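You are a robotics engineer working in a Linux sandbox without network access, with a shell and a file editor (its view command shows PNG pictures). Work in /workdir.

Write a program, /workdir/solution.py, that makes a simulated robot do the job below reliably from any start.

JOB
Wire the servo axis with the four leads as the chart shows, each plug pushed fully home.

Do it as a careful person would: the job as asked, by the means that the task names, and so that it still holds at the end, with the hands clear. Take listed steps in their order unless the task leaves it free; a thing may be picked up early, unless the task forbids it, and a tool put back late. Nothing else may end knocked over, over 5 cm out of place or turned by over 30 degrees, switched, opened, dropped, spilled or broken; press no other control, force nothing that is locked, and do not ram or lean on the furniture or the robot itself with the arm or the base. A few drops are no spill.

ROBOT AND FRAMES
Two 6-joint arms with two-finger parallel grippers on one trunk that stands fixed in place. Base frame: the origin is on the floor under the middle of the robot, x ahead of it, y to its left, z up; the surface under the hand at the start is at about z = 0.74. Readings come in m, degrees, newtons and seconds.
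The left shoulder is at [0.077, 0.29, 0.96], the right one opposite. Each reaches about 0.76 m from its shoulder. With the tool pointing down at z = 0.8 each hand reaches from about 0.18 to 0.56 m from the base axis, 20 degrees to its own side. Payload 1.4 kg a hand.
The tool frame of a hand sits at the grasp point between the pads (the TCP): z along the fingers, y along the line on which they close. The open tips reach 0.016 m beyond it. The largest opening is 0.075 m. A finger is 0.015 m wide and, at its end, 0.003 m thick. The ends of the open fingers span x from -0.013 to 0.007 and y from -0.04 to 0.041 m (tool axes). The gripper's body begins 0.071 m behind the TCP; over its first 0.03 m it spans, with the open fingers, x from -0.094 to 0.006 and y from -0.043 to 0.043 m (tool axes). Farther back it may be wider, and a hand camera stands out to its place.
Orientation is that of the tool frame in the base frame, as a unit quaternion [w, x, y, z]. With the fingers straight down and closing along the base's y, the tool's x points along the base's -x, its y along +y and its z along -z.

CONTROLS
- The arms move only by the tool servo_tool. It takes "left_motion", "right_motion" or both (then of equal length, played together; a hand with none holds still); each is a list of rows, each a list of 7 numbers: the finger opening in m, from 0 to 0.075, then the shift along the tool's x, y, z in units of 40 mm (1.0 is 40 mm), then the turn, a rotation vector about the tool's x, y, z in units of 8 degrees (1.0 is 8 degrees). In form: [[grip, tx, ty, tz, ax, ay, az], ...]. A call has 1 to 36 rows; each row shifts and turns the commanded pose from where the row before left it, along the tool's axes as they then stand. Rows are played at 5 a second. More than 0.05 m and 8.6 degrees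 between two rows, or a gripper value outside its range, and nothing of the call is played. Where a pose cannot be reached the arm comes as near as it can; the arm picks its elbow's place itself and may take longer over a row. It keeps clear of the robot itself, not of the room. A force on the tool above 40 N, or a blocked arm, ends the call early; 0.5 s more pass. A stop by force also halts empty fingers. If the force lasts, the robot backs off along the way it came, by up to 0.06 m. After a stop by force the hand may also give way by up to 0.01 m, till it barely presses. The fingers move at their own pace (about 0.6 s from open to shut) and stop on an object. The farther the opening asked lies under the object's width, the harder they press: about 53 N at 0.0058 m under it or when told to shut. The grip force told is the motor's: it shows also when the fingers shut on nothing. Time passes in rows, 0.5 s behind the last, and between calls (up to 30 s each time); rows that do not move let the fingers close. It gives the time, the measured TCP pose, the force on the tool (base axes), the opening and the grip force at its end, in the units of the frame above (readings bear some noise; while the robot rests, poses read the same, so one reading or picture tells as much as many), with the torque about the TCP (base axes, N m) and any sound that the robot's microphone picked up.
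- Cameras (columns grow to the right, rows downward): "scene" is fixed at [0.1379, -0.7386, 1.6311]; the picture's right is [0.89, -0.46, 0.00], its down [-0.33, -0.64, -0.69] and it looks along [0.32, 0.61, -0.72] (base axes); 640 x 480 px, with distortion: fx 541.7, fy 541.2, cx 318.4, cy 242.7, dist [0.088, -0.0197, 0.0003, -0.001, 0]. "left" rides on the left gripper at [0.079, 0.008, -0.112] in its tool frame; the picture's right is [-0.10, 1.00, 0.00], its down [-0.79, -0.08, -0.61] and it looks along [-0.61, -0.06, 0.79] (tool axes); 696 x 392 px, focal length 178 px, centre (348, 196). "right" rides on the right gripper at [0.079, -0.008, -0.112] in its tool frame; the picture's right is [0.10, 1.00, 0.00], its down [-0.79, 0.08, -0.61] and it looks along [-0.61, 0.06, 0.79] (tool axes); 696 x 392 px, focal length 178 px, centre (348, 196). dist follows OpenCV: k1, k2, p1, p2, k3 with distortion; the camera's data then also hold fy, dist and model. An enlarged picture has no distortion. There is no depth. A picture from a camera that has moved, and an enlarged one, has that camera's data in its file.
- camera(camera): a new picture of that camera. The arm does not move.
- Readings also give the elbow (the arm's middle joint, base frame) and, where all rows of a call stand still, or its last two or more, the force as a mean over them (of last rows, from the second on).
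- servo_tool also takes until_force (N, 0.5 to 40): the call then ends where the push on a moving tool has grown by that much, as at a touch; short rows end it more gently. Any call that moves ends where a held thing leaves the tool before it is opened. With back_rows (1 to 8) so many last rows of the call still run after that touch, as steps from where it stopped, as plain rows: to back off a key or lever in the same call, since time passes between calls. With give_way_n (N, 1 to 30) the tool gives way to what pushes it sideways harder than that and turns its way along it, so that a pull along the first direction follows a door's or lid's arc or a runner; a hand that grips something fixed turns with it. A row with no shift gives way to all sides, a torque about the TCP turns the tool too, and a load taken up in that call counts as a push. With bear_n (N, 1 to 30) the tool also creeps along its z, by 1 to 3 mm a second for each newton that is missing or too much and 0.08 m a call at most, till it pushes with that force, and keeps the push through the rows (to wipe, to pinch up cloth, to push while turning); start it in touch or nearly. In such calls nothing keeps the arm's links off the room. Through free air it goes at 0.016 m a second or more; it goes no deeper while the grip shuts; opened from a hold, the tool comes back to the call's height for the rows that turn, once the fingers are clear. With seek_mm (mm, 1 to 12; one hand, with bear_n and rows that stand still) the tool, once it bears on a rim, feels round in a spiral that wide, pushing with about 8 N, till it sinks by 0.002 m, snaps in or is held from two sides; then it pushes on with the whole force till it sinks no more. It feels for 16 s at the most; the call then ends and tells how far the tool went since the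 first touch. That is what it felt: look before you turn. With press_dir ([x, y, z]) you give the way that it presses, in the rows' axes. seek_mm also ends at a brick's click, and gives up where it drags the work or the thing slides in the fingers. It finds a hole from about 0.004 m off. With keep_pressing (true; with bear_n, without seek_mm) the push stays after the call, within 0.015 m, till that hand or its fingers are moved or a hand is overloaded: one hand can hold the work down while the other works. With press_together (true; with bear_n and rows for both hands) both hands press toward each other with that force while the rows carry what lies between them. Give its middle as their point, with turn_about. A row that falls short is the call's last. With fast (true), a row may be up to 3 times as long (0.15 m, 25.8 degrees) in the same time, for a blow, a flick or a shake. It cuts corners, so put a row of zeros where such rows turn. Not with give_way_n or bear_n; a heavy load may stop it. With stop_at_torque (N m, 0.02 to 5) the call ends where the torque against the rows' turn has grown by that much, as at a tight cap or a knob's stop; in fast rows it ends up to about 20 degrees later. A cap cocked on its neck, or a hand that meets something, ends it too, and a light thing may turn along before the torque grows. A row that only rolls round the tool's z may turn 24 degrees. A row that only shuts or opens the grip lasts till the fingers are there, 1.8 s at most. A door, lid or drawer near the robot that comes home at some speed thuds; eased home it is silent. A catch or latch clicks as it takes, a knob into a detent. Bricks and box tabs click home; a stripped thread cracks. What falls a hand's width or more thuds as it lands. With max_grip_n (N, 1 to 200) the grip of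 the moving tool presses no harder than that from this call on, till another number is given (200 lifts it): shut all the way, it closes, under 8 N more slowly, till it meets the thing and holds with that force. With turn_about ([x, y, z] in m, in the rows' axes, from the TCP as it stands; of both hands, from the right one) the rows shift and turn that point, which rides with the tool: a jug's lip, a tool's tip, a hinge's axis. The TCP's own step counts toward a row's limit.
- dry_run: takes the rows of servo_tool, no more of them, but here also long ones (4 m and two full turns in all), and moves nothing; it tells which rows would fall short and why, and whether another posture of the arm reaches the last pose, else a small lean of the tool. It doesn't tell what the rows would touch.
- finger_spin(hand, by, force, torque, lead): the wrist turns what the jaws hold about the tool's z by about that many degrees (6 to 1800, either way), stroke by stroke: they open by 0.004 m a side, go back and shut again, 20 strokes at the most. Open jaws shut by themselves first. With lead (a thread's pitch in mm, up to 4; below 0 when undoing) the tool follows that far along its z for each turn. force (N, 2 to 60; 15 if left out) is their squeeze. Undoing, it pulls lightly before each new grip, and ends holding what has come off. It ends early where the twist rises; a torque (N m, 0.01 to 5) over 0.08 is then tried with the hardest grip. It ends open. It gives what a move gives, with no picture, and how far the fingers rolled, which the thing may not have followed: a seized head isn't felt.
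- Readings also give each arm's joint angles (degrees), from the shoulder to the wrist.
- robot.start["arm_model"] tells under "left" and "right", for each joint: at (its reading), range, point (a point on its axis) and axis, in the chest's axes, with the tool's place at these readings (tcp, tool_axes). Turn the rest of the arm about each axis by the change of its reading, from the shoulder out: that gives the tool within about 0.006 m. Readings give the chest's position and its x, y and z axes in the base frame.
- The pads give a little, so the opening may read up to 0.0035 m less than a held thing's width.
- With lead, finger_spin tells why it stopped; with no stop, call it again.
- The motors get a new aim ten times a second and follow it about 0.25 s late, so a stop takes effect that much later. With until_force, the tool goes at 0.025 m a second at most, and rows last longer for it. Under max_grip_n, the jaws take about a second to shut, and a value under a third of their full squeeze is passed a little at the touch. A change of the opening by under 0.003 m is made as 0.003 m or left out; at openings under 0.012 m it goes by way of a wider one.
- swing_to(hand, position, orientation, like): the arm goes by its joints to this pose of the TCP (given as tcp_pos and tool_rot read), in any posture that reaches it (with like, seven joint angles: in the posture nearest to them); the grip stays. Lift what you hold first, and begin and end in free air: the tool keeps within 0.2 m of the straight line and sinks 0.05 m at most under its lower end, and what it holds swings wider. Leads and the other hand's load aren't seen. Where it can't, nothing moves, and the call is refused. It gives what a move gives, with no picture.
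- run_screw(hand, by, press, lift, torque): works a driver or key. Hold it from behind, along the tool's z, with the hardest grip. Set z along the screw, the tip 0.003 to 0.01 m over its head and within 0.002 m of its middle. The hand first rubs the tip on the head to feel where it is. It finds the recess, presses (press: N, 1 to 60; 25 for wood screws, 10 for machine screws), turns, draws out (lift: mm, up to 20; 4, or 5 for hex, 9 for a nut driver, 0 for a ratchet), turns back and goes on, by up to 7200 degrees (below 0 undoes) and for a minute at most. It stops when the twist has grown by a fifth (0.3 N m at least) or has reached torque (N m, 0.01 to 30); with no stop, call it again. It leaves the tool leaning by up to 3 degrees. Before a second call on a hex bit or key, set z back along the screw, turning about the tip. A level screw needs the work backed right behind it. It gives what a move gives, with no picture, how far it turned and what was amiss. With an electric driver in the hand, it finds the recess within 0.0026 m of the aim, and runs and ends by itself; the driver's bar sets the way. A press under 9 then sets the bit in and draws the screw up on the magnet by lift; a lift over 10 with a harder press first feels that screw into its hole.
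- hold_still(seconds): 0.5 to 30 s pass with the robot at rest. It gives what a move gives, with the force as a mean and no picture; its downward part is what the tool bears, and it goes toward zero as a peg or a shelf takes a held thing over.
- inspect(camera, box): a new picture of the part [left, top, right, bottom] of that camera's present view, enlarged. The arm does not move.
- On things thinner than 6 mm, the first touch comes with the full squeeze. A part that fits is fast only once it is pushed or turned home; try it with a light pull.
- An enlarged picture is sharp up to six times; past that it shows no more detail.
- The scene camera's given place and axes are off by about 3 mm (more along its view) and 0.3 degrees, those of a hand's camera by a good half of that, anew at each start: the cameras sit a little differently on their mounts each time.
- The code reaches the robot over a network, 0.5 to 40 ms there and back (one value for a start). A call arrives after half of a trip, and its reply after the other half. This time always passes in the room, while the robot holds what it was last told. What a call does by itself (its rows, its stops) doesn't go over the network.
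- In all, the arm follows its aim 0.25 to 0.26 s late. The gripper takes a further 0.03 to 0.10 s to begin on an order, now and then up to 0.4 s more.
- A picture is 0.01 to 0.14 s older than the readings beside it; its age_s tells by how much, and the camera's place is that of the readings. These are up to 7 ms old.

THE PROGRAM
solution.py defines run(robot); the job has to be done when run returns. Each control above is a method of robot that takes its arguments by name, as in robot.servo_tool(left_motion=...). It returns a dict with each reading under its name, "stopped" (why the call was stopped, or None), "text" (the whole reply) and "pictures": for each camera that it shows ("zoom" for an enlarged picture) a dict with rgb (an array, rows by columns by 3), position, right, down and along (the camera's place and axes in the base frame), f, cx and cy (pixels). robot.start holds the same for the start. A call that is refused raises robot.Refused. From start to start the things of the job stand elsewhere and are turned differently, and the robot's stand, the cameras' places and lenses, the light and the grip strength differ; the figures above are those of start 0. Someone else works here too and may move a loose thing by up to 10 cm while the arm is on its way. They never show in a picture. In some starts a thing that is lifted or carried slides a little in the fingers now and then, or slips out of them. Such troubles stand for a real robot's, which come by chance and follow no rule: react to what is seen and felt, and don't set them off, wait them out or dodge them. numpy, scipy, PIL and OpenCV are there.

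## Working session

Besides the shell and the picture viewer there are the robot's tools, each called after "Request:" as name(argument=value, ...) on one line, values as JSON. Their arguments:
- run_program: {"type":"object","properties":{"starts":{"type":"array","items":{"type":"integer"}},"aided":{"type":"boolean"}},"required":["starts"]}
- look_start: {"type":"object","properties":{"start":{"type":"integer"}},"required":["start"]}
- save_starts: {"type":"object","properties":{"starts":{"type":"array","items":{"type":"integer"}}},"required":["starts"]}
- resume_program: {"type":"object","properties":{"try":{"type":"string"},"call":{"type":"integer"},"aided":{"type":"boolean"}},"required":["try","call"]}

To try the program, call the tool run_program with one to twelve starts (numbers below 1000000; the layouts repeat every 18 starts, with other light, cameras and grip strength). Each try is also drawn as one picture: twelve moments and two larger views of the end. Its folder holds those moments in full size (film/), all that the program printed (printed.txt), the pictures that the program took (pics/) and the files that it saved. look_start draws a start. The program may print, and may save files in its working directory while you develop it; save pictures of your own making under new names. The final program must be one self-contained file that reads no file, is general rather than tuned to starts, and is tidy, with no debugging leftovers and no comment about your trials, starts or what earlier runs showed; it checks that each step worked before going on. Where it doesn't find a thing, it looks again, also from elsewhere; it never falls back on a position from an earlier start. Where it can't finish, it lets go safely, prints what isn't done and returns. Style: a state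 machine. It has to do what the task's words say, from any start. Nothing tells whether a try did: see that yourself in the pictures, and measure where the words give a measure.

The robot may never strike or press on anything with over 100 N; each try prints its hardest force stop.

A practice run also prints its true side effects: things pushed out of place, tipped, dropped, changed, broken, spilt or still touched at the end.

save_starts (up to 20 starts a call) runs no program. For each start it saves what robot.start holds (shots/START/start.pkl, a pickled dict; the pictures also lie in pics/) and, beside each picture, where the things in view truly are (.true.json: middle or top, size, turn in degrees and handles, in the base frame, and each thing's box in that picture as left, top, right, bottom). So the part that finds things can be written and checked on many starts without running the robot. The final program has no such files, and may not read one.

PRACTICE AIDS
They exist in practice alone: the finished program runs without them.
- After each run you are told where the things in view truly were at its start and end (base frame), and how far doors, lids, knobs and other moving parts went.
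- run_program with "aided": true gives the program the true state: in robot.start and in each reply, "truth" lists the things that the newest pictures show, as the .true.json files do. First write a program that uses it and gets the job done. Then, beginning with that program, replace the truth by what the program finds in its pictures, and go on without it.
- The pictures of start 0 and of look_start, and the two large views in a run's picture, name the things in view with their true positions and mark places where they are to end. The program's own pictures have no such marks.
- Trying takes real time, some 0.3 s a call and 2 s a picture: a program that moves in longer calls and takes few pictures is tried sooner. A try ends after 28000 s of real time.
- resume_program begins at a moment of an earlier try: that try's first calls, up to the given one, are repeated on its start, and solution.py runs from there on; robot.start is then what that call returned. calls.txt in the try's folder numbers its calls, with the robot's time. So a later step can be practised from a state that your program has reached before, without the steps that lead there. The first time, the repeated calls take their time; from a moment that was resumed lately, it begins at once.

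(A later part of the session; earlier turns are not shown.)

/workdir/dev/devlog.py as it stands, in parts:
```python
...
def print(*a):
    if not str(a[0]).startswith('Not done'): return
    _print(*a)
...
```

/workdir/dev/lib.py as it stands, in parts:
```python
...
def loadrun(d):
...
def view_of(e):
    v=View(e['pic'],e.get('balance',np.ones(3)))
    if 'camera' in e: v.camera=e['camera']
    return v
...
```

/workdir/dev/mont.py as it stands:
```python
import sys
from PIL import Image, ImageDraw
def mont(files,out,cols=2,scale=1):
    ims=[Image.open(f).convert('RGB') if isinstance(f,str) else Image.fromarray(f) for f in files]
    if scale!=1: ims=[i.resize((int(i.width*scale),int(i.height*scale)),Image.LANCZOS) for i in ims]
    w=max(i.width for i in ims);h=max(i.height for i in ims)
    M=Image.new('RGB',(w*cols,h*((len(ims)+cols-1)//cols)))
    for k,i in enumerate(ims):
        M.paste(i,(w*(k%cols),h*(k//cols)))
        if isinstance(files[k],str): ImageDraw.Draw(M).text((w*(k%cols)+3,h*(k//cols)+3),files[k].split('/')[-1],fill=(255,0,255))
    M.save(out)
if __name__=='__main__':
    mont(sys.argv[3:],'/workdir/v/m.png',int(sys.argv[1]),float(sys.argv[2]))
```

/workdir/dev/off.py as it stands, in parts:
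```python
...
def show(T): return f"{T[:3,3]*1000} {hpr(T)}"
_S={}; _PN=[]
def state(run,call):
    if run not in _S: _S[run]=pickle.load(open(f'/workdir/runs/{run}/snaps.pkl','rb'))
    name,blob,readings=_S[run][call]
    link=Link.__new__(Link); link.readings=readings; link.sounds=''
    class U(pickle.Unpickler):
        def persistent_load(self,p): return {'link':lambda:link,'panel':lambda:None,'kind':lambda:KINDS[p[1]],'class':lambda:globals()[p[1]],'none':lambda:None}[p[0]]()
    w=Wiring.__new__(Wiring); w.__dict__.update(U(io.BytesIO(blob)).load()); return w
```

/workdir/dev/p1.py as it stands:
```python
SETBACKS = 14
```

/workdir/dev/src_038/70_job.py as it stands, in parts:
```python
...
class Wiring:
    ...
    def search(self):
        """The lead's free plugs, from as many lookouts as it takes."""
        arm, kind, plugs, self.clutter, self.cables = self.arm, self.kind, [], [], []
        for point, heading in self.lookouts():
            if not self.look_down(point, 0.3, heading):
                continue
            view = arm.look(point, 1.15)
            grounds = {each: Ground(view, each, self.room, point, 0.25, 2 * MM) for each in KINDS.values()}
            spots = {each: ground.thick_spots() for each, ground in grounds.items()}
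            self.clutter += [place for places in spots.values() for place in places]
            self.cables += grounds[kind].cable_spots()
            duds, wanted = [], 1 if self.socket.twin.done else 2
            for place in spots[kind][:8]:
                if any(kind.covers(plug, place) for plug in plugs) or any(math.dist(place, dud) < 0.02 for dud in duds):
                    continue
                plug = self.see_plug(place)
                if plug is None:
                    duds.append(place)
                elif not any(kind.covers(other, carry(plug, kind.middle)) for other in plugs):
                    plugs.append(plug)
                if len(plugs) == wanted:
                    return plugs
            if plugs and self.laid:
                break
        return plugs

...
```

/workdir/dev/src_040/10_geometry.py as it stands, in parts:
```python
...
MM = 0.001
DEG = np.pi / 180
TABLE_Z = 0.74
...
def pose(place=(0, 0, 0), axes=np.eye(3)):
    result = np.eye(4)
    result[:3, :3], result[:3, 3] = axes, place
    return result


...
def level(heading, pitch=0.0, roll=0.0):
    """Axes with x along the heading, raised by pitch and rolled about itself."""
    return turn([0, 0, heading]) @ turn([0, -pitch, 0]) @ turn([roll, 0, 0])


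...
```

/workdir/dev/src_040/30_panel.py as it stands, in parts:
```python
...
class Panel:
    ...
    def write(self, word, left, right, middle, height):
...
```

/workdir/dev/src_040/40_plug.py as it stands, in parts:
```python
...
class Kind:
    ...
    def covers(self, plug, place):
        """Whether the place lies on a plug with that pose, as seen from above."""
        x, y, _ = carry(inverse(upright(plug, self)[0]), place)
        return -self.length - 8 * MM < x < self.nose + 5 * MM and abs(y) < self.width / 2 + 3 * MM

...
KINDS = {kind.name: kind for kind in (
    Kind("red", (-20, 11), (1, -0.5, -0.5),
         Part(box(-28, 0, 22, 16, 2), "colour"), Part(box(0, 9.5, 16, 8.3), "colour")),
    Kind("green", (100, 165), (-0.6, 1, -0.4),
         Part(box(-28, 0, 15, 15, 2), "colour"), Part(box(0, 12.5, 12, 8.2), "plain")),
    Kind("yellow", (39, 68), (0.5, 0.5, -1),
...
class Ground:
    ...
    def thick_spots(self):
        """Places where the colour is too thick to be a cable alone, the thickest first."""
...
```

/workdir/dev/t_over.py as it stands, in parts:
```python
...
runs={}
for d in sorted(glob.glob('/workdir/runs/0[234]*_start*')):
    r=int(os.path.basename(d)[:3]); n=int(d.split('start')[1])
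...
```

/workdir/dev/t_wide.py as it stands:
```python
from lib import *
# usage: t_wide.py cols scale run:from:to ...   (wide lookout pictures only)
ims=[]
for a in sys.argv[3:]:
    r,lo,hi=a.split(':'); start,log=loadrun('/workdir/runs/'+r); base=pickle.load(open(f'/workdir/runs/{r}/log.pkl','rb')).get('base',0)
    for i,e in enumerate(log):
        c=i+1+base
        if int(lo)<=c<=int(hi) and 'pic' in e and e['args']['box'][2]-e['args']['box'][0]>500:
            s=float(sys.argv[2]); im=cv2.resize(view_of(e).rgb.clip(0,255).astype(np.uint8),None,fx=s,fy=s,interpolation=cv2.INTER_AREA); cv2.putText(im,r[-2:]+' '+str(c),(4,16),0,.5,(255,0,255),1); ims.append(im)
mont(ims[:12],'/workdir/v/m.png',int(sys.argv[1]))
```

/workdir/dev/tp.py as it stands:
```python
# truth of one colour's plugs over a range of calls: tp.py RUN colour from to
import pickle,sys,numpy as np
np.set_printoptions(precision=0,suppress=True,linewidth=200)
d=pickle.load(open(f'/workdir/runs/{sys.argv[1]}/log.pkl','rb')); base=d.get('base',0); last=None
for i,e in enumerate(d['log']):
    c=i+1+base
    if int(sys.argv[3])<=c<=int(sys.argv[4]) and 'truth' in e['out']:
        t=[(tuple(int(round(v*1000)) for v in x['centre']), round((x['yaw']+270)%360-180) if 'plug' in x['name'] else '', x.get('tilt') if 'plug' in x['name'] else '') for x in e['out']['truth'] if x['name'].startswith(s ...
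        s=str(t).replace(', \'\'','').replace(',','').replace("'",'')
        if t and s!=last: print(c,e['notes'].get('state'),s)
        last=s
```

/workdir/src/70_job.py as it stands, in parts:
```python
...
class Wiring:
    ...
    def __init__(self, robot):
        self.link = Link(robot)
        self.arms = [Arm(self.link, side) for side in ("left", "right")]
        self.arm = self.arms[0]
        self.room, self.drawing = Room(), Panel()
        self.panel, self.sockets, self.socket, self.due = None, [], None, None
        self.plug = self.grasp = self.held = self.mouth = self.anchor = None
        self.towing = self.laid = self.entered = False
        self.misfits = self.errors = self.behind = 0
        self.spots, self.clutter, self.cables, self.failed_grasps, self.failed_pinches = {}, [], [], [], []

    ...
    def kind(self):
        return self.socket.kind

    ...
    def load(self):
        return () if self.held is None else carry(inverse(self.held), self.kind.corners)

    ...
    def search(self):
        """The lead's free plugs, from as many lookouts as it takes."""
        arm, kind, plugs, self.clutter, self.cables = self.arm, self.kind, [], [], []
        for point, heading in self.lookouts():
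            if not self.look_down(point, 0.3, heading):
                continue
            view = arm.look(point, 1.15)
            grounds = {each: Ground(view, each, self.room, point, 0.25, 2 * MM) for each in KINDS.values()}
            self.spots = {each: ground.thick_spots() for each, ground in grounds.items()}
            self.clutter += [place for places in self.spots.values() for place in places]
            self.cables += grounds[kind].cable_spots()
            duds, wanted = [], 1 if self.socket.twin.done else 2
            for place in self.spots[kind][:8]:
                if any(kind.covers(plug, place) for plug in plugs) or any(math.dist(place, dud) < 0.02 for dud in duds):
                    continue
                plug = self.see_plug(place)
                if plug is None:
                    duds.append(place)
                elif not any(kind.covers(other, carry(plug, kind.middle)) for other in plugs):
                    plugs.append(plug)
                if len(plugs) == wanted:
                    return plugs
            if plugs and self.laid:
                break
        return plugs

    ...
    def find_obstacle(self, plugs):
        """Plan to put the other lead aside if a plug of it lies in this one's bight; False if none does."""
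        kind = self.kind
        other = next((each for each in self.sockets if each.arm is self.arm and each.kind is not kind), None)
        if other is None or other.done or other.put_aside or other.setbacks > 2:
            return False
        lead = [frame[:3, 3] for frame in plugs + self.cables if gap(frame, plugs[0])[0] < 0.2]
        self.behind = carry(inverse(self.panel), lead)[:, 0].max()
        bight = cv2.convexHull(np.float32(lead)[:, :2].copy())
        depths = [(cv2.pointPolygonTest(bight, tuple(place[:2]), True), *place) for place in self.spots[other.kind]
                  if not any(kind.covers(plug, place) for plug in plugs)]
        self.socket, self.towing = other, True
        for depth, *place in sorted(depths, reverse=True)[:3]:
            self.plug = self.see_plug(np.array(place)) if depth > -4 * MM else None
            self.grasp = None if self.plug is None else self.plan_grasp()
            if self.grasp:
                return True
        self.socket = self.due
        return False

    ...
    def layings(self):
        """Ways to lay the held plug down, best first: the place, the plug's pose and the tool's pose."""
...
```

```bash
cd /workdir; python3 - <<'E'
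p='/workdir/src/70_job.py'; s=open(p).read()
def rep(a,b):
    global s
    assert s.count(a)==1,(s.count(a),a)
    s=s.replace(a,b)
rep("if depth > -4 * MM else None","if depth > -8 * MM else None")
rep("""        arm, kind, plugs, self.clutter, self.cables = self.arm, self.kind, [], [], []
""","""        arm, kind, plugs, self.spots, self.clutter, self.cables = self.arm, self.kind, [], [], [], []
""")
rep("""            self.spots = {each: ground.thick_spots() for each, ground in grounds.items()}
            self.clutter += [place for places in self.spots.values() for place in places]
""","""            spots = {each: ground.thick_spots() for each, ground in grounds.items()}
            self.spots.append(spots)
            self.clutter += [place for places in spots.values() for place in places]
""")
rep("for place in self.spots[kind][:8]:","for place in spots[kind][:8]:")
rep("""        depths = [(cv2.pointPolygonTest(bight, tuple(place[:2]), True), *place) for place in self.spots[other.kind]
                  if not any(kind.covers(plug, place) for plug in plugs)]
""","""        depths = [(cv2.pointPolygonTest(bight, tuple(place[:2]), True), *place) for spots in self.spots
                  for place in spots[other.kind] if not any(kind.covers(plug, place) for plug in plugs)]
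""")
rep("self.failed_pinches = {}, [], [], [], []","self.failed_pinches = [], [], [], [], []")
open(p,'w').write(s)
E
cat > dev/t_obst.py <<'E'
exec(open('/workdir/dev/off.py').read())
import re
# offline check of find_obstacle's geometry and of the put-aside laying
out=pickle.load(open('/workdir/v/over.pkl','rb'))
for run,col,oth,lay,P,O in (('040_start310','yellow','orange',4,[(335,-490,-100),(424,-506,-100)],(438,-373,-108)),('040_start320','yellow','orange',14,[(462,-508,-110),(546,-539,-110)],(551,-408,-76)),
    ('040_start320','green','red',14,[(477,424,91),(567,426,91)],(522,308,120)),('040_start311','green','red',5,[(442,530,121),(519,576,121)],(526,440,112)),('040_start314','green','red',8,[(439,390,91),(529,392,91)],(451,288,93))):
    state(run,34)
    def fr(k,t): k=KINDS[k]; return pose([t[0]*MM,t[1]*MM,TABLE_Z+k.height/2],level(t[2]*DEG))@pose([(k.length-k.nose)/2,0,0])
    for c in sorted(_S[run]):
        w=state(run,c)
        if w.socket and w.kind.name==col and _S[run][c][0] in('reach',): break
    w.socket=w.due=next(s for s in w.sockets if s.kind.name==col)
    for s in w.sockets: s.put_aside=False; s.setbacks=0
    o=out[lay,col]; w.spots=[{KINDS[k]:v for k,v in o['spots'].items()}]; w.cables=o['cables'][col]; w.clutter=sum(o['spots'].values(),[])
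    w.see_plug=lambda p: fr(oth,O)
    r=w.find_obstacle([fr(col,t) for t in P]); print(run,col,r,w.socket.name,round(w.behind,3),r and w.grasp.manner)
    w.held=w.grasp.held; w.clutter=[p for p in w.clutter if not w.kind.covers(w.plug,p)]
    for _,(place,flat,goal) in zip(range(2),w.layings()): print('   ',(place-(0,w.row_end,0))*(1000,1000,1/DEG),show(flat))
E
cd dev; python3 t_obst.py; cd ..; dev/build.sh dev dev/p1.py
```

```text
040_start310 yellow True drive MOTOR -0.02 (10, 0, -14, False, 18)
    [ 100. -220.  -60.] [ 553.6 -522.5  750. ] [-61.3   0.    0. ]
    [ 100. -220.  -30.] [ 553.6 -522.5  750. ] [-31.3   0.    0. ]
040_start320 yellow True drive MOTOR 0.11 (10, 0, 0, False, 18)
    [ 160. -180.  -90.] [ 632.7 -468.4  750. ] [-90.   0.   0.]
    [ 140. -220.  -90.] [ 612.7 -508.4  750. ] [-90.   0.   0.]
040_start320 green True drive 24 V 0.095 (-20, 0, 0, False, 18)
    [144.8 220.  120. ] [616.9 449.6 748. ] [120.   0.   0.]
    [144.8 260.  120. ] [616.8 489.6 748. ] [120.   0.   0.]
Traceback (most recent call last):
  File "/workdir/dev/t_obst.py", line 7, in <module>
    state(run,34)
    ~~~~~^^^^^^^^
  File "<string>", line 10, in state
KeyError: 34
```

```bash
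cd /workdir/dev; sed -i 's/    state(run,34)/    state(run,0)/' t_obst.py; python3 t_obst.py | tail -6
```

```text
040_start311 green True drive 24 V 0.108 (10, 0, 0, False, 18)
    [158.3 180.   90. ] [620.8 515.1 748. ] [90.6  0.   0. ]
    [158.3 140.   60. ] [621.3 475.1 748. ] [60.6  0.   0. ]
040_start314 green True drive 24 V 0.003 (42, 12, 0, False, 18)
    [100. 220.  60.] [636.  433.6 748. ] [58.7  0.   0. ]
    [100. 220.  30.] [636.  433.6 748. ] [28.7  0.   0. ]
```

Request:
run_program(starts=[22,40,58,76,158,176,194,212,230,23,131,149], aided=true)

```text
start 22: the program ran to its end; ended at 1083 s after 560 calls; force stops 1, the hardest at 42 N; side effects: rig yellow lead a is still touched; picture: runs/041_start22/film.png
truly, at the start (base frame, m): red power lead middle [0.612, 0.357, 0.744]; red plug middle [0.636, 0.466, 0.748], turned -36.0 degrees; red plug middle [0.709, 0.414, 0.748], turned -36.0 degrees; green network lead middle [0.422, 0.212, 0.743]; green plug middle [0.403, 0.324, 0.747], turned -13.0 degrees; green plug middle [0.491, 0.303, 0.747], turned -16.0 degrees; yellow encoder lead middle [0.408, -0.4, 0.744]; yellow plug middle [0.335, -0.49, 0.747], turned 170.0 degrees; yellow plug middle [0.424, -0.506, 0.747], turned 170.0 degrees; orange motor lead middle [0.544, -0.318, 0.745]; orange plug middle [0.438, -0.373, 0.75], turned 162.0 degrees; orange plug middle [0.525, -0.399, 0.75], turned 163.0 degrees
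truly, at the end (base frame, m): red power lead middle [0.373, 0.099, 0.772]; red plug middle [0.466, 0.192, 0.785], turned -89.0 degrees; red plug middle [0.466, 0.007, 0.785], turned -90.0 degrees; green network lead middle [0.366, 0.018, 0.767]; green plug middle [0.467, 0.072, 0.785], turned -90.0 degrees; green plug middle [0.467, -0.036, 0.785], turned -90.0 degrees; yellow encoder lead middle [0.403, -0.197, 0.766]; yellow plug middle [0.464, -0.225, 0.785], turned 90.0 degrees; yellow plug middle [0.463, -0.122, 0.785], turned -90.0 degrees; orange motor lead middle [0.425, -0.212, 0.766]; orange plug middle [0.464, -0.269, 0.785], turned 88.0 degrees; orange plug middle [0.464, -0.165, 0.785], turned -90.0 degrees; wiring chart middle [0.76, -0.012, 0.873], turned -77.0 degrees
Traceback (most recent call last):
  File "solution.py", line 2070, in run
    state = state()
  File "solution.py", line 2020, in g
    r = f(self, *a, **k)
  File "solution.py", line 2016, in g
    if _time.time() - T0 > globals().get('WATCHDOG', 1900): raise RuntimeError('watchdog')
                                                            ^^^^^^^^^^^^^^^^^^^^^^^^^^^^^^
RuntimeError: watchdog

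done 7 real 1934s setbacks 8 find shift_grip put_down put_down put_down shift_grip put_down check

start 40: the program ran to its end; ended at 1121 s after 589 calls; force stops 0; side effects: rig yellow lead a is still touched; rig orange lead is still touched; picture: runs/041_start40/film.png
truly, at the start (base frame, m): red power lead middle [0.612, 0.357, 0.744]; red plug middle [0.636, 0.466, 0.748], turned -36.0 degrees; red plug middle [0.709, 0.414, 0.748], turned -36.0 degrees; green network lead middle [0.422, 0.212, 0.743]; green plug middle [0.403, 0.324, 0.747], turned -13.0 degrees; green plug middle [0.491, 0.303, 0.747], turned -16.0 degrees; yellow encoder lead middle [0.408, -0.4, 0.744]; yellow plug middle [0.335, -0.49, 0.747], turned 170.0 degrees; yellow plug middle [0.424, -0.506, 0.747], turned 170.0 degrees; orange motor lead middle [0.544, -0.318, 0.745]; orange plug middle [0.438, -0.373, 0.75], turned 162.0 degrees; orange plug middle [0.525, -0.399, 0.75], turned 163.0 degrees
truly, at the end (base frame, m): red power lead middle [0.373, 0.1, 0.772]; red plug middle [0.466, 0.192, 0.785], turned -90.0 degrees; red plug middle [0.466, 0.007, 0.785], turned -90.0 degrees; green network lead middle [0.366, 0.018, 0.767]; green plug middle [0.467, 0.072, 0.785], turned -90.0 degrees; green plug middle [0.467, -0.036, 0.785], turned -90.0 degrees; yellow encoder lead middle [0.391, -0.206, 0.777]; yellow plug middle [0.464, -0.225, 0.785], turned 90.0 degrees; yellow plug middle [0.463, -0.122, 0.785], turned -90.0 degrees; orange motor lead middle [0.416, -0.215, 0.78]; orange plug middle [0.464, -0.269, 0.785], turned -89.0 degrees; orange plug middle [0.464, -0.165, 0.785], turned -90.0 degrees; wiring chart middle [0.76, -0.012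, 0.873], turned -77.0 degrees
Traceback (most recent call last):
  File "solution.py", line 2070, in run
    state = state()
  File "solution.py", line 2020, in g
    r = f(self, *a, **k)
  File "solution.py", line 2016, in g
    if _time.time() - T0 > globals().get('WATCHDOG', 1900): raise RuntimeError('watchdog')
                                                            ^^^^^^^^^^^^^^^^^^^^^^^^^^^^^^
RuntimeError: watchdog

done 7 real 1917s setbacks 11 find shift_grip shift_grip put_down grip put_down check check check regrip check

start 58: the program ran to its end; ended at 1035 s after 547 calls; force stops 0; side effects: none; picture: runs/041_start58/film.png
truly, at the start (base frame, m): red power lead middle [0.612, 0.357, 0.744]; red plug middle [0.636, 0.466, 0.748], turned -36.0 degrees; red plug middle [0.709, 0.414, 0.748], turned -36.0 degrees; green network lead middle [0.422, 0.212, 0.743]; green plug middle [0.403, 0.324, 0.747], turned -13.0 degrees; green plug middle [0.491, 0.303, 0.747], turned -16.0 degrees; yellow encoder lead middle [0.408, -0.4, 0.744]; yellow plug middle [0.335, -0.49, 0.747], turned 170.0 degrees; yellow plug middle [0.424, -0.506, 0.747], turned 170.0 degrees; orange motor lead middle [0.544, -0.318, 0.745]; orange plug middle [0.438, -0.373, 0.75], turned 162.0 degrees; orange plug middle [0.525, -0.399, 0.75], turned 163.0 degrees
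truly, at the end (base frame, m): red power lead middle [0.373, 0.099, 0.771]; red plug middle [0.466, 0.192, 0.785], turned -89.0 degrees; red plug middle [0.466, 0.007, 0.785], turned -90.0 degrees; green network lead middle [0.367, 0.018, 0.766]; green plug middle [0.467, 0.072, 0.785], turned -90.0 degrees; green plug middle [0.467, -0.036, 0.785], turned -90.0 degrees; yellow encoder lead middle [0.395, -0.195, 0.765]; yellow plug middle [0.463, -0.226, 0.785], turned 94.0 degrees; yellow plug middle [0.463, -0.122, 0.785], turned -89.0 degrees; orange motor lead middle [0.403, -0.208, 0.769]; orange plug middle [0.464, -0.269, 0.785], turned -90.0 degrees; orange plug middle [0.464, -0.165, 0.785], turned -90.0 degrees
done 8 real 1889s setbacks 8 find grip grip grip find align shift_grip shift_grip

start 76: the program ran to its end; ended at 1121 s after 590 calls; force stops 0; side effects: none; picture: runs/041_start76/film.png
truly, at the start (base frame, m): red power lead middle [0.612, 0.357, 0.744]; red plug middle [0.636, 0.466, 0.748], turned -36.0 degrees; red plug middle [0.709, 0.414, 0.748], turned -36.0 degrees; green network lead middle [0.422, 0.212, 0.743]; green plug middle [0.403, 0.324, 0.747], turned -13.0 degrees; green plug middle [0.491, 0.303, 0.747], turned -16.0 degrees; yellow encoder lead middle [0.408, -0.4, 0.744]; yellow plug middle [0.335, -0.49, 0.747], turned 170.0 degrees; yellow plug middle [0.424, -0.506, 0.747], turned 170.0 degrees; orange motor lead middle [0.544, -0.318, 0.745]; orange plug middle [0.438, -0.373, 0.75], turned 162.0 degrees; orange plug middle [0.525, -0.399, 0.75], turned 163.0 degrees
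truly, at the end (base frame, m): red power lead middle [0.373, 0.099, 0.771]; red plug middle [0.466, 0.192, 0.785], turned -89.0 degrees; red plug middle [0.466, 0.007, 0.785], turned -90.0 degrees; green network lead middle [0.366, 0.018, 0.767]; green plug middle [0.467, 0.072, 0.785], turned -90.0 degrees; green plug middle [0.467, -0.036, 0.785], turned -90.0 degrees; yellow encoder lead middle [0.377, -0.222, 0.755]; yellow plug middle [0.395, -0.304, 0.748], turned 90.0 degrees; yellow plug middle [0.463, -0.123, 0.785], turned -87.0 degrees; orange motor lead middle [0.389, -0.22, 0.768]; orange plug middle [0.464, -0.269, 0.785], turned -91.0 degrees; orange plug middle [0.464, -0.165, 0.785], turned -90.0 degrees
Traceback (most recent call last):
  File "solution.py", line 2070, in run
    state = state()
  File "solution.py", line 2016, in g
    if _time.time() - T0 > globals().get('WATCHDOG', 1900): raise RuntimeError('watchdog')
                                                            ^^^^^^^^^^^^^^^^^^^^^^^^^^^^^^
RuntimeError: watchdog

done 7 real 1907s setbacks 13 find grip check reach reach reach find drag find drag find shift_grip check

start 158: the program ran to its end; ended at 768 s after 400 calls; force stops 0; side effects: none; picture: runs/041_start158/film.png
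truly, at the start (base frame, m): red power lead middle [0.624, 0.253, 0.754]; red plug middle [0.522, 0.308, 0.748], turned 30.0 degrees; red plug middle [0.6, 0.353, 0.748], turned 30.0 degrees; green network lead middle [0.524, 0.321, 0.743]; green plug middle [0.477, 0.424, 0.747], turned 1.0 degrees; green plug middle [0.567, 0.426, 0.747], turned 1.0 degrees; yellow encoder lead middle [0.539, -0.427, 0.743]; yellow plug middle [0.462, -0.508, 0.747], turned 160.0 degrees; yellow plug middle [0.546, -0.539, 0.747], turned 160.0 degrees; orange motor lead middle [0.577, -0.315, 0.745]; orange plug middle [0.551, -0.408, 0.75], turned -166.0 degrees; orange plug middle [0.638, -0.386, 0.75], turned -166.0 degrees
truly, at the end (base frame, m): red power lead middle [0.373, 0.091, 0.782]; red plug middle [0.466, 0.192, 0.785], turned -90.0 degrees; red plug middle [0.466, 0.007, 0.785], turned -90.0 degrees; green network lead middle [0.366, 0.018, 0.768]; green plug middle [0.467, 0.072, 0.785], turned -90.0 degrees; green plug middle [0.467, -0.036, 0.785], turned -90.0 degrees; yellow encoder lead middle [0.364, -0.174, 0.77]; yellow plug middle [0.463, -0.225, 0.785], turned -90.0 degrees; yellow plug middle [0.463, -0.122, 0.785], turned -90.0 degrees; orange motor lead middle [0.379, -0.213, 0.777]; orange plug middle [0.464, -0.269, 0.785], turned -90.0 degrees; orange plug middle [0.464, -0.165, 0.785], turned -90.0 degrees
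done 8 real 1340s setbacks 0

start 176: the program ran to its end; ended at 799 s after 417 calls; force stops 0; side effects: none; picture: runs/041_start176/film.png
truly, at the start (base frame, m): red power lead middle [0.624, 0.253, 0.754]; red plug middle [0.522, 0.308, 0.748], turned 30.0 degrees; red plug middle [0.6, 0.353, 0.748], turned 30.0 degrees; green network lead middle [0.524, 0.321, 0.743]; green plug middle [0.477, 0.424, 0.747], turned 1.0 degrees; green plug middle [0.567, 0.426, 0.747], turned 1.0 degrees; yellow encoder lead middle [0.539, -0.427, 0.743]; yellow plug middle [0.462, -0.508, 0.747], turned 160.0 degrees; yellow plug middle [0.546, -0.539, 0.747], turned 160.0 degrees; orange motor lead middle [0.577, -0.315, 0.745]; orange plug middle [0.551, -0.408, 0.75], turned -166.0 degrees; orange plug middle [0.638, -0.386, 0.75], turned -166.0 degrees
truly, at the end (base frame, m): red power lead middle [0.373, 0.09, 0.78]; red plug middle [0.466, 0.192, 0.785], turned -89.0 degrees; red plug middle [0.466, 0.007, 0.785], turned -90.0 degrees; green network lead middle [0.366, 0.018, 0.769]; green plug middle [0.467, 0.072, 0.785], turned -90.0 degrees; green plug middle [0.467, -0.036, 0.785], turned -90.0 degrees; yellow encoder lead middle [0.364, -0.173, 0.768]; yellow plug middle [0.463, -0.225, 0.785], turned -90.0 degrees; yellow plug middle [0.463, -0.122, 0.785], turned -90.0 degrees; orange motor lead middle [0.379, -0.213, 0.778]; orange plug middle [0.464, -0.269, 0.785], turned -90.0 degrees; orange plug middle [0.464, -0.165, 0.785], turned -90.0 degrees
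done 8 real 1320s setbacks 1 grip

start 194: the program ran to its end; ended at 815 s after 423 calls; force stops 0; side effects: none; picture: runs/041_start194/film.png
truly, at the start (base frame, m): red power lead middle [0.624, 0.253, 0.754]; red plug middle [0.522, 0.308, 0.748], turned 30.0 degrees; red plug middle [0.6, 0.353, 0.748], turned 30.0 degrees; green network lead middle [0.524, 0.321, 0.743]; green plug middle [0.477, 0.424, 0.747], turned 1.0 degrees; green plug middle [0.567, 0.426, 0.747], turned 1.0 degrees; yellow encoder lead middle [0.539, -0.427, 0.743]; yellow plug middle [0.462, -0.508, 0.747], turned 160.0 degrees; yellow plug middle [0.546, -0.539, 0.747], turned 160.0 degrees; orange motor lead middle [0.577, -0.315, 0.745]; orange plug middle [0.551, -0.408, 0.75], turned -166.0 degrees; orange plug middle [0.638, -0.386, 0.75], turned -166.0 degrees
truly, at the end (base frame, m): red power lead middle [0.373, 0.091, 0.78]; red plug middle [0.465, 0.192, 0.785], turned -89.0 degrees; red plug middle [0.466, 0.007, 0.785], turned -91.0 degrees; green network lead middle [0.366, 0.018, 0.768]; green plug middle [0.467, 0.072, 0.785], turned -90.0 degrees; green plug middle [0.467, -0.036, 0.785], turned -90.0 degrees; yellow encoder lead middle [0.364, -0.174, 0.77]; yellow plug middle [0.463, -0.225, 0.785], turned -90.0 degrees; yellow plug middle [0.463, -0.122, 0.785], turned -90.0 degrees; orange motor lead middle [0.38, -0.213, 0.776]; orange plug middle [0.464, -0.269, 0.785], turned -90.0 degrees; orange plug middle [0.464, -0.165, 0.785], turned -90.0 degrees
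done 8 real 1348s setbacks 0

start 212: the program ran to its end; ended at 781 s after 405 calls; force stops 0; side effects: none; picture: runs/041_start212/film.png
truly, at the start (base frame, m): red power lead middle [0.624, 0.253, 0.754]; red plug middle [0.522, 0.308, 0.748], turned 30.0 degrees; red plug middle [0.6, 0.353, 0.748], turned 30.0 degrees; green network lead middle [0.524, 0.321, 0.743]; green plug middle [0.477, 0.424, 0.747], turned 1.0 degrees; green plug middle [0.567, 0.426, 0.747], turned 1.0 degrees; yellow encoder lead middle [0.539, -0.427, 0.743]; yellow plug middle [0.462, -0.508, 0.747], turned 160.0 degrees; yellow plug middle [0.546, -0.539, 0.747], turned 160.0 degrees; orange motor lead middle [0.577, -0.315, 0.745]; orange plug middle [0.551, -0.408, 0.75], turned -166.0 degrees; orange plug middle [0.638, -0.386, 0.75], turned -166.0 degrees
truly, at the end (base frame, m): red power lead middle [0.373, 0.091, 0.782]; red plug middle [0.466, 0.192, 0.785], turned -89.0 degrees; red plug middle [0.466, 0.007, 0.785], turned -91.0 degrees; green network lead middle [0.366, 0.018, 0.769]; green plug middle [0.467, 0.072, 0.785], turned -90.0 degrees; green plug middle [0.467, -0.036, 0.785], turned -90.0 degrees; yellow encoder lead middle [0.364, -0.173, 0.77]; yellow plug middle [0.463, -0.225, 0.785], turned -90.0 degrees; yellow plug middle [0.463, -0.122, 0.785], turned -90.0 degrees; orange motor lead middle [0.38, -0.213, 0.777]; orange plug middle [0.464, -0.269, 0.785], turned -90.0 degrees; orange plug middle [0.464, -0.165, 0.785], turned -90.0 degrees
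done 8 real 1340s setbacks 0

start 230: the program ran to its end; ended at 779 s after 408 calls; force stops 0; side effects: none; picture: runs/041_start230/film.png
truly, at the start (base frame, m): red power lead middle [0.624, 0.253, 0.754]; red plug middle [0.522, 0.308, 0.748], turned 30.0 degrees; red plug middle [0.6, 0.353, 0.748], turned 30.0 degrees; green network lead middle [0.524, 0.321, 0.743]; green plug middle [0.477, 0.424, 0.747], turned 1.0 degrees; green plug middle [0.567, 0.426, 0.747], turned 1.0 degrees; yellow encoder lead middle [0.539, -0.427, 0.743]; yellow plug middle [0.462, -0.508, 0.747], turned 160.0 degrees; yellow plug middle [0.546, -0.539, 0.747], turned 160.0 degrees; orange motor lead middle [0.577, -0.315, 0.745]; orange plug middle [0.551, -0.408, 0.75], turned -166.0 degrees; orange plug middle [0.638, -0.386, 0.75], turned -166.0 degrees
truly, at the end (base frame, m): red power lead middle [0.373, 0.091, 0.78]; red plug middle [0.466, 0.192, 0.785], turned -90.0 degrees; red plug middle [0.466, 0.007, 0.785], turned -90.0 degrees; green network lead middle [0.366, 0.018, 0.768]; green plug middle [0.467, 0.072, 0.785], turned -90.0 degrees; green plug middle [0.467, -0.036, 0.785], turned -90.0 degrees; yellow encoder lead middle [0.364, -0.173, 0.767]; yellow plug middle [0.463, -0.225, 0.785], turned -90.0 degrees; yellow plug middle [0.463, -0.122, 0.785], turned -90.0 degrees; orange motor lead middle [0.379, -0.213, 0.777]; orange plug middle [0.464, -0.269, 0.785], turned -90.0 degrees; orange plug middle [0.464, -0.165, 0.785], turned -90.0 degrees
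done 8 real 1282s setbacks 0

start 23: the program ran to its end; ended at 749 s after 386 calls; force stops 0; side effects: none; picture: runs/041_start23/film.png
truly, at the start (base frame, m): red power lead middle [0.553, 0.36, 0.744]; red plug middle [0.443, 0.406, 0.748], turned 22.0 degrees; red plug middle [0.526, 0.44, 0.748], turned 22.0 degrees; green network lead middle [0.534, 0.463, 0.743]; green plug middle [0.442, 0.53, 0.747], turned 31.0 degrees; green plug middle [0.519, 0.576, 0.747], turned 31.0 degrees; yellow encoder lead middle [0.42, -0.144, 0.743]; yellow plug middle [0.375, -0.246, 0.747], turned -180.0 degrees; yellow plug middle [0.465, -0.246, 0.747], turned 180.0 degrees; orange motor lead middle [0.574, -0.223, 0.745]; orange plug middle [0.536, -0.318, 0.75], turned -176.0 degrees; orange plug middle [0.626, -0.311, 0.75], turned -176.0 degrees
truly, at the end (base frame, m): red power lead middle [0.38, 0.182, 0.771]; red plug middle [0.466, 0.292, 0.785], turned -89.0 degrees; red plug middle [0.466, 0.107, 0.785], turned -90.0 degrees; green network lead middle [0.367, 0.118, 0.765]; green plug middle [0.467, 0.172, 0.785], turned -90.0 degrees; green plug middle [0.467, 0.064, 0.785], turned -90.0 degrees; yellow encoder lead middle [0.364, -0.073, 0.77]; yellow plug middle [0.463, -0.125, 0.785], turned -90.0 degrees; yellow plug middle [0.463, -0.022, 0.785], turned -90.0 degrees; orange motor lead middle [0.372, -0.117, 0.775]; orange plug middle [0.464, -0.169, 0.785], turned -90.0 degrees; orange plug middle [0.464, -0.065, 0.785], turned -90.0 degrees
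done 8 real 1253s setbacks 0

start 131: the program ran to its end; ended at 780 s after 409 calls; force stops 0; side effects: none; picture: runs/041_start131/film.png
truly, at the start (base frame, m): red power lead middle [0.553, 0.36, 0.744]; red plug middle [0.443, 0.406, 0.748], turned 22.0 degrees; red plug middle [0.526, 0.44, 0.748], turned 22.0 degrees; green network lead middle [0.534, 0.463, 0.743]; green plug middle [0.442, 0.53, 0.747], turned 31.0 degrees; green plug middle [0.519, 0.576, 0.747], turned 31.0 degrees; yellow encoder lead middle [0.42, -0.144, 0.743]; yellow plug middle [0.375, -0.246, 0.747], turned -180.0 degrees; yellow plug middle [0.465, -0.246, 0.747], turned 180.0 degrees; orange motor lead middle [0.574, -0.223, 0.745]; orange plug middle [0.536, -0.318, 0.75], turned -176.0 degrees; orange plug middle [0.626, -0.311, 0.75], turned -176.0 degrees
truly, at the end (base frame, m): red power lead middle [0.38, 0.182, 0.772]; red plug middle [0.466, 0.292, 0.785], turned -90.0 degrees; red plug middle [0.466, 0.107, 0.785], turned -91.0 degrees; green network lead middle [0.367, 0.118, 0.766]; green plug middle [0.467, 0.172, 0.785], turned -89.0 degrees; green plug middle [0.467, 0.064, 0.785], turned -90.0 degrees; yellow encoder lead middle [0.364, -0.073, 0.767]; yellow plug middle [0.464, -0.125, 0.785], turned -90.0 degrees; yellow plug middle [0.463, -0.022, 0.785], turned -90.0 degrees; orange motor lead middle [0.372, -0.117, 0.775]; orange plug middle [0.464, -0.169, 0.785], turned -90.0 degrees; orange plug middle [0.464, -0.065, 0.785], turned -90.0 degrees
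done 8 real 1331s setbacks 2 align reach

start 149: the program ran to its end; ended at 788 s after 413 calls; force stops 0; side effects: none; picture: runs/041_start149/film.png
truly, at the start (base frame, m): red power lead middle [0.553, 0.36, 0.744]; red plug middle [0.443, 0.406, 0.748], turned 22.0 degrees; red plug middle [0.526, 0.44, 0.748], turned 22.0 degrees; green network lead middle [0.534, 0.463, 0.743]; green plug middle [0.442, 0.53, 0.747], turned 31.0 degrees; green plug middle [0.519, 0.576, 0.747], turned 31.0 degrees; yellow encoder lead middle [0.42, -0.144, 0.743]; yellow plug middle [0.375, -0.246, 0.747], turned -180.0 degrees; yellow plug middle [0.465, -0.246, 0.747], turned 180.0 degrees; orange motor lead middle [0.574, -0.223, 0.745]; orange plug middle [0.536, -0.318, 0.75], turned -176.0 degrees; orange plug middle [0.626, -0.311, 0.75], turned -176.0 degrees
truly, at the end (base frame, m): red power lead middle [0.379, 0.183, 0.774]; red plug middle [0.466, 0.292, 0.786], turned -90.0 degrees; red plug middle [0.466, 0.107, 0.785], turned -91.0 degrees; green network lead middle [0.366, 0.118, 0.767]; green plug middle [0.467, 0.172, 0.785], turned -90.0 degrees; yellow encoder lead middle [0.364, -0.074, 0.768]; yellow plug middle [0.463, -0.125, 0.785], turned -90.0 degrees; yellow plug middle [0.463, -0.022, 0.785], turned -90.0 degrees; orange motor lead middle [0.372, -0.117, 0.775]; orange plug middle [0.463, -0.169, 0.785], turned -90.0 degrees; orange plug middle [0.464, -0.065, 0.785], turned -90.0 degrees
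done 8 real 1327s setbacks 2 grip align
```

```bash
cd /workdir; cp -r src dev/src_041; python3 dev/sm.py 041_start22 041_start40 041_start58 041_start76 | cut -c1-420 | grep -v -e 'drive IN' -e NET -e '24 V' -e supply;  cd dev; python3 t_wide.py 4 0.68 041_start22:30:130 041_start58:30:100; cd ..; python3 dev/tp.py 041_start22 yellow 1 130 | grep -v -e enter -e push | cut -c1-140; python3 dev/tp.py 041_start22 orange 1 130 | grep -v -e enter -e push | cut -c1-140
```

```text
041_start22
  drive ENC@34: Ft
  drive MOTOR@39:rgDl Ft
  drive ENC@49: FtrgDl Frg aE2P4 ok c-0.0
  motor ENC@100: F[no plug to take hold of] DRAGHAULl FrgDSl Frg aE2P3 ok c0.75
  drive MOTOR@165: FtrgDl FrgDSl FrgDS<stopped in row 3 (right hand): the h>[hand did not get behind plug]l Frg aE2P4 ok c-0.75
  motor MOTOR@243: FrgDSl FrgDSl FrgDSl FrgDSl FrgD[plug had to be laid down aga]SgD[plug had to be laid down aga]SgD[plug had to be laid down aga]S<stopped in row 3 (right hand): the f>[hand did not get behind plug]l FrgD[plug had to be laid down aga]Sl Frg aE2P3 ok c-0.0
  motor ENC@545: REGRIPP TRACEBACK
041_start40
  drive ENC@34: Ft
  drive MOTOR@39:rgDl Ft
  drive ENC@49: FtrgDl Frg aE2P3 ok c-0.0
  motor ENC@97: F[no plug to take hold of] DRAGHAULl FrgDSl FrgDSl Frg aE2P4 ok c0.5
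  drive MOTOR@179: FtrgDl FrgDS<stopped in row 6 (right hand): the h>[hand did not get behind plug]l Frg aE2P4 ok c-1.0
  motor MOTOR@250: FrgDSl FrgDSl FrgDS[hand did not get behind plug]l FrgDSl FrgD[plug had to be laid down aga]Sg[fingers did not close on plu]l FrgD[plug had to be laid down aga]Sg aE2P2 ok c6.25[plug is not fully home] REGRIPP3 ok c-0.0
  drive ENC@544: REGRIPP5 ok c-0.0 c2.25[plug is not fully home]
  motor ENC@566: REGRIP[fingers did not close on plu]l c2.75[plug is not fully home] REGRIPP TRACEBACK
041_start58
  drive ENC@34: Ft
  drive MOTOR@39:rgDl Ft
  drive ENC@50: F<None ["right hand out of reach, appr>trgDl Frg aE2P3 ok c-0.25
  motor ENC@110: F[no plug to take hold of] DRAGHAULl FrgDSl FrgDSl Frg[fingers did not close on plu]l Frg[fingers did not close on plu]l Frg[fingers did not close on plu]l F[no plug to take hold of] DRAGHAULl FrgDSg a[plug has slid in fingers]DSg aE2P4 ok c-0.5
  drive MOTOR@256: FrgDSgDS[hand did not get behind plug]l Frg aE2P4 ok c-0.5
  motor MOTOR@317: FrgDSl FrgDS<stopped in row 10 (right hand): the >[hand did not get behind plug]l Frg aE2P3 ok c-0.5
041_start76
  drive ENC@34: Ft
  drive MOTOR@39:rgDl Ft
  drive ENC@49: FtrgDl Frg aE2P4 ok c-0.5
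  motor ENC@105: F[no plug to take hold of] DRAGHAULl FrgDSl FrgDSl Frg aE2P3 ok c-0.5
  drive MOTOR@180: FtrgDl Frg<stopped in row 4 (right hand): the h>[plug did not come up]l FrgDSl FrgDSg aE2P2 ok c5.25[plug is not fully home] REGRIPP4 ok c-0.75
  motor MOTOR@279: Fr[fingers did not get down]l Fr[fingers did not get down]l Fr[fingers did not get down]l F[no plug to take hold of] DRAG[fingers did not close on cab]l F[no plug to take hold of] DRAG<None ['heard: pop']>[fingers did not close on cab]l F[no plug to take hold of] DRAGHAULl FrgDSl FrgDSgDS[hand did not get behind plug]l Frg aE2P4 ok c-0.75
  motor ENC@582: Fr TRACEBACK
1 survey [((408 -400 744)) ((335 -490 747) -100 90) ((424 -506 747) -100 90)]
43 grip [((407 -397 744)) ((337 -487 747) -103 90) ((424 -505 747) -94 90)]
44 grip [((406 -396 756)) ((337 -486 747) -102 90) ((424 -503 750) -94 80)]
46 put_down [((532 -494 756)) ((388 -494 747) -158 90) ((552 -622 750) -111 78)]
47 put_down [((534 -495 746)) ((388 -494 747) -157 90) ((556 -626 747) -109 90)]
48 let_go [((531 -493 744)) ((388 -494 747) -157 90) ((557 -626 747) -98 90)]
57 grip [((531 -494 744)) ((389 -495 747) -157 90) ((557 -626 747) -98 90)]
58 grip [((529 -494 753)) ((386 -494 778) -157 90) ((557 -626 747) -98 90)]
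60 put_down [((445 -432 751)) ((331 -452 773) -105 91) ((516 -570 747) -71 90)]
61 put_down [((445 -431 743)) ((331 -452 748) -105 91) ((515 -570 747) -70 90)]
62 let_go [((455 -436 744)) ((318 -460 747) -141 90) ((508 -566 747) -81 90)]
77 grip [((455 -436 744)) ((318 -460 747) -141 90) ((508 -566 748) -81 90)]
78 grip [((453 -436 752)) ((318 -460 747) -141 90) ((503 -564 775) -81 90)]
80 draw_out [((392 -447 760)) ((290 -454 747) -137 90) ((409 -552 799) -41 90)]
81 carry_over [((355 -209 752)) ((217 -270 735) 4 76) ((431 -124 784) 0 90)]
97 release [((364 -208 753)) ((217 -271 735) 5 77) ((463 -122 785) 0 90)]
121 drag [((364 -208 753)) ((217 -272 737) 7 79) ((463 -122 785) 0 90)]
122 haul [((384 -215 759)) ((306 -344 755) -135 90) ((463 -122 785) 0 90)]
123 let_go [((383 -213 759)) ((317 -350 754) -114 90) ((463 -122 785) 0 90)]
124 let_go [((379 -211 761)) ((306 -344 755) 157 81) ((463 -122 785) 0 90)]
1 survey [((544 -318 745)) ((438 -373 750) -108 89) ((525 -399 750) -107 90)]
43 grip [((543 -318 745)) ((439 -373 750) -108 89) ((525 -399 750) -107 90)]
44 grip [((540 -318 755)) ((436 -372 780) -108 89) ((525 -400 750) -105 90)]
46 put_down [((644 -412 755)) ((574 -497 778) -90 90) ((586 -437 750) -146 90)]
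47 put_down [((645 -412 755)) ((576 -498 756) -90 90) ((587 -437 750) -146 90)]
48 let_go [((642 -410 748)) ((571 -492 752) -86 81) ((587 -436 750) -147 90)]
60 put_down [((585 -380 745)) ((476 -435 750) -111 89) ((573 -464 750) -104 90)]
62 let_go [((586 -380 745)) ((477 -435 750) -111 90) ((573 -464 750) -104 90)]
80 draw_out [((535 -378 745)) ((434 -455 750) -101 90) ((569 -469 750) -74 90)]
81 carry_over [((463 -310 744)) ((344 -262 751) -142 92) ((478 -447 750) -74 90)]
97 release [((463 -309 744)) ((344 -259 750) -142 90) ((478 -447 750) -74 90)]
121 drag [((464 -309 744)) ((344 -259 750) -143 90) ((477 -447 750) -74 90)]
122 haul [((454 -304 744)) ((340 -250 750) -144 90) ((446 -436 750) -84 90)]
123 let_go [((454 -304 744)) ((337 -240 750) -156 90) ((446 -436 750) -84 90)]
```

View /workdir/v/m.png

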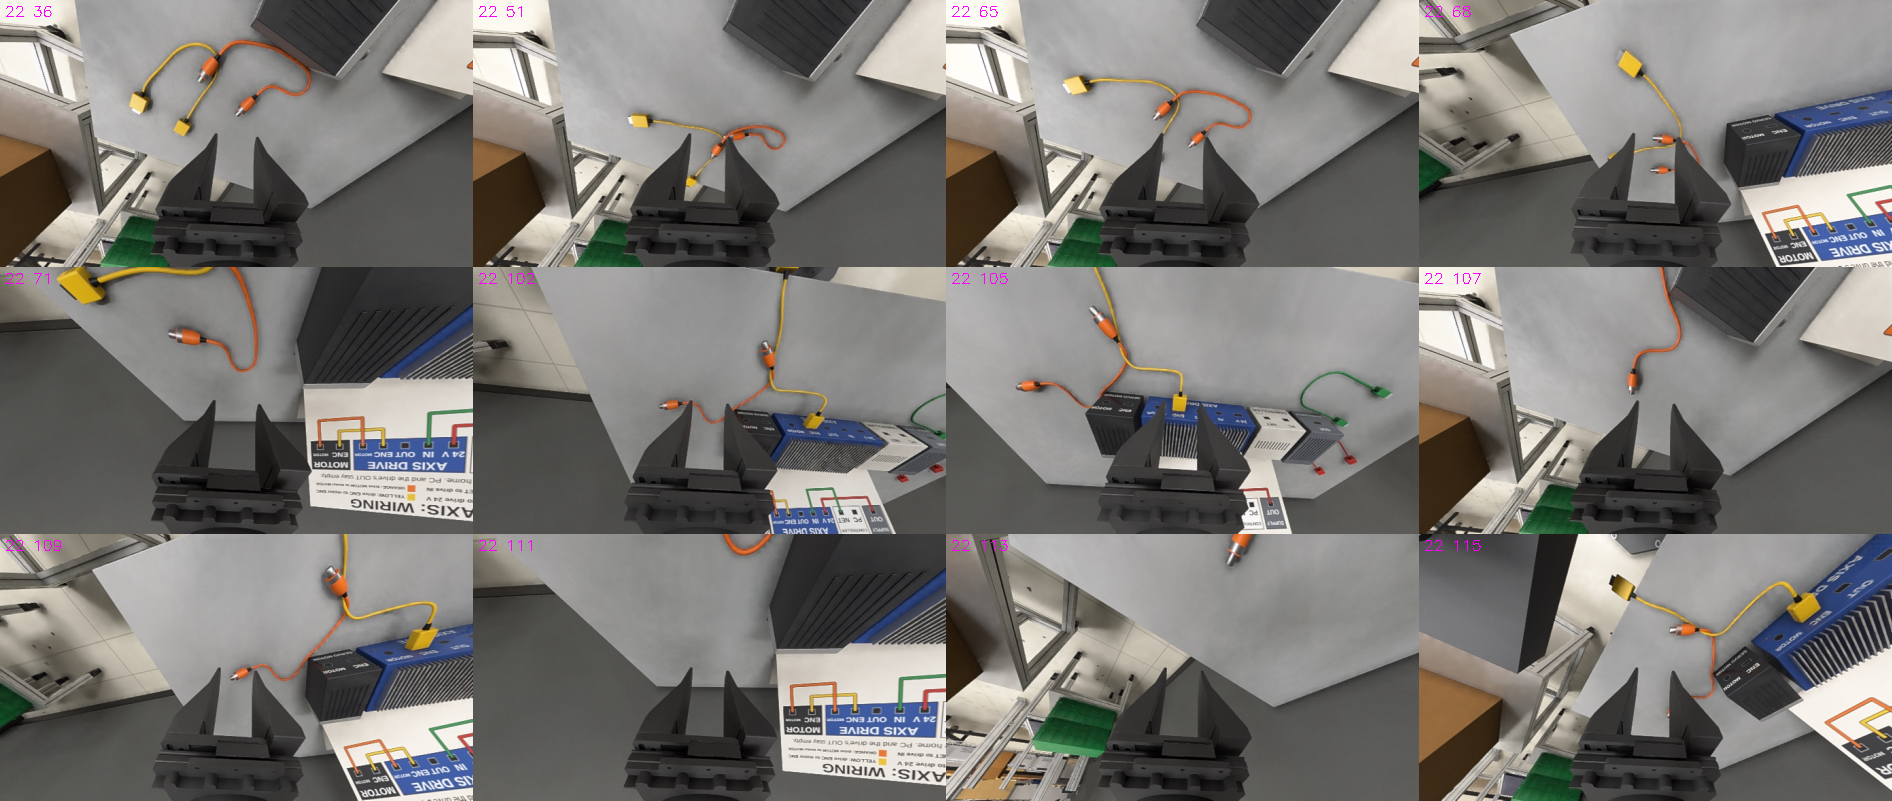

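```bash
cd /workdir/dev; cat > t_pics.py <<'E'
from lib import *
# usage: t_pics.py cols scale run:from:to ...   (all pictures)
ims=[]
for a in sys.argv[3:]:
    r,lo,hi=a.split(':'); start,log=loadrun('/workdir/runs/'+r)
    for i,e in enumerate(log):
        c=i+1
        if int(lo)<=c<=int(hi) and 'pic' in e:
            s=float(sys.argv[2]); im=cv2.resize(view_of(e).rgb.clip(0,255).astype(np.uint8),None,fx=s,fy=s,interpolation=cv2.INTER_AREA); cv2.putText(im,r[-2:]+' '+str(c),(4,16),0,.5,(255,0,255),1); ims.append(im)
mont(ims[:12],'/workdir/v/m.png',int(sys.argv[1]))
E
python3 t_pics.py 3 0.9 041_start22:39:45 041_start76:39:45
```

```text
(no output)
```

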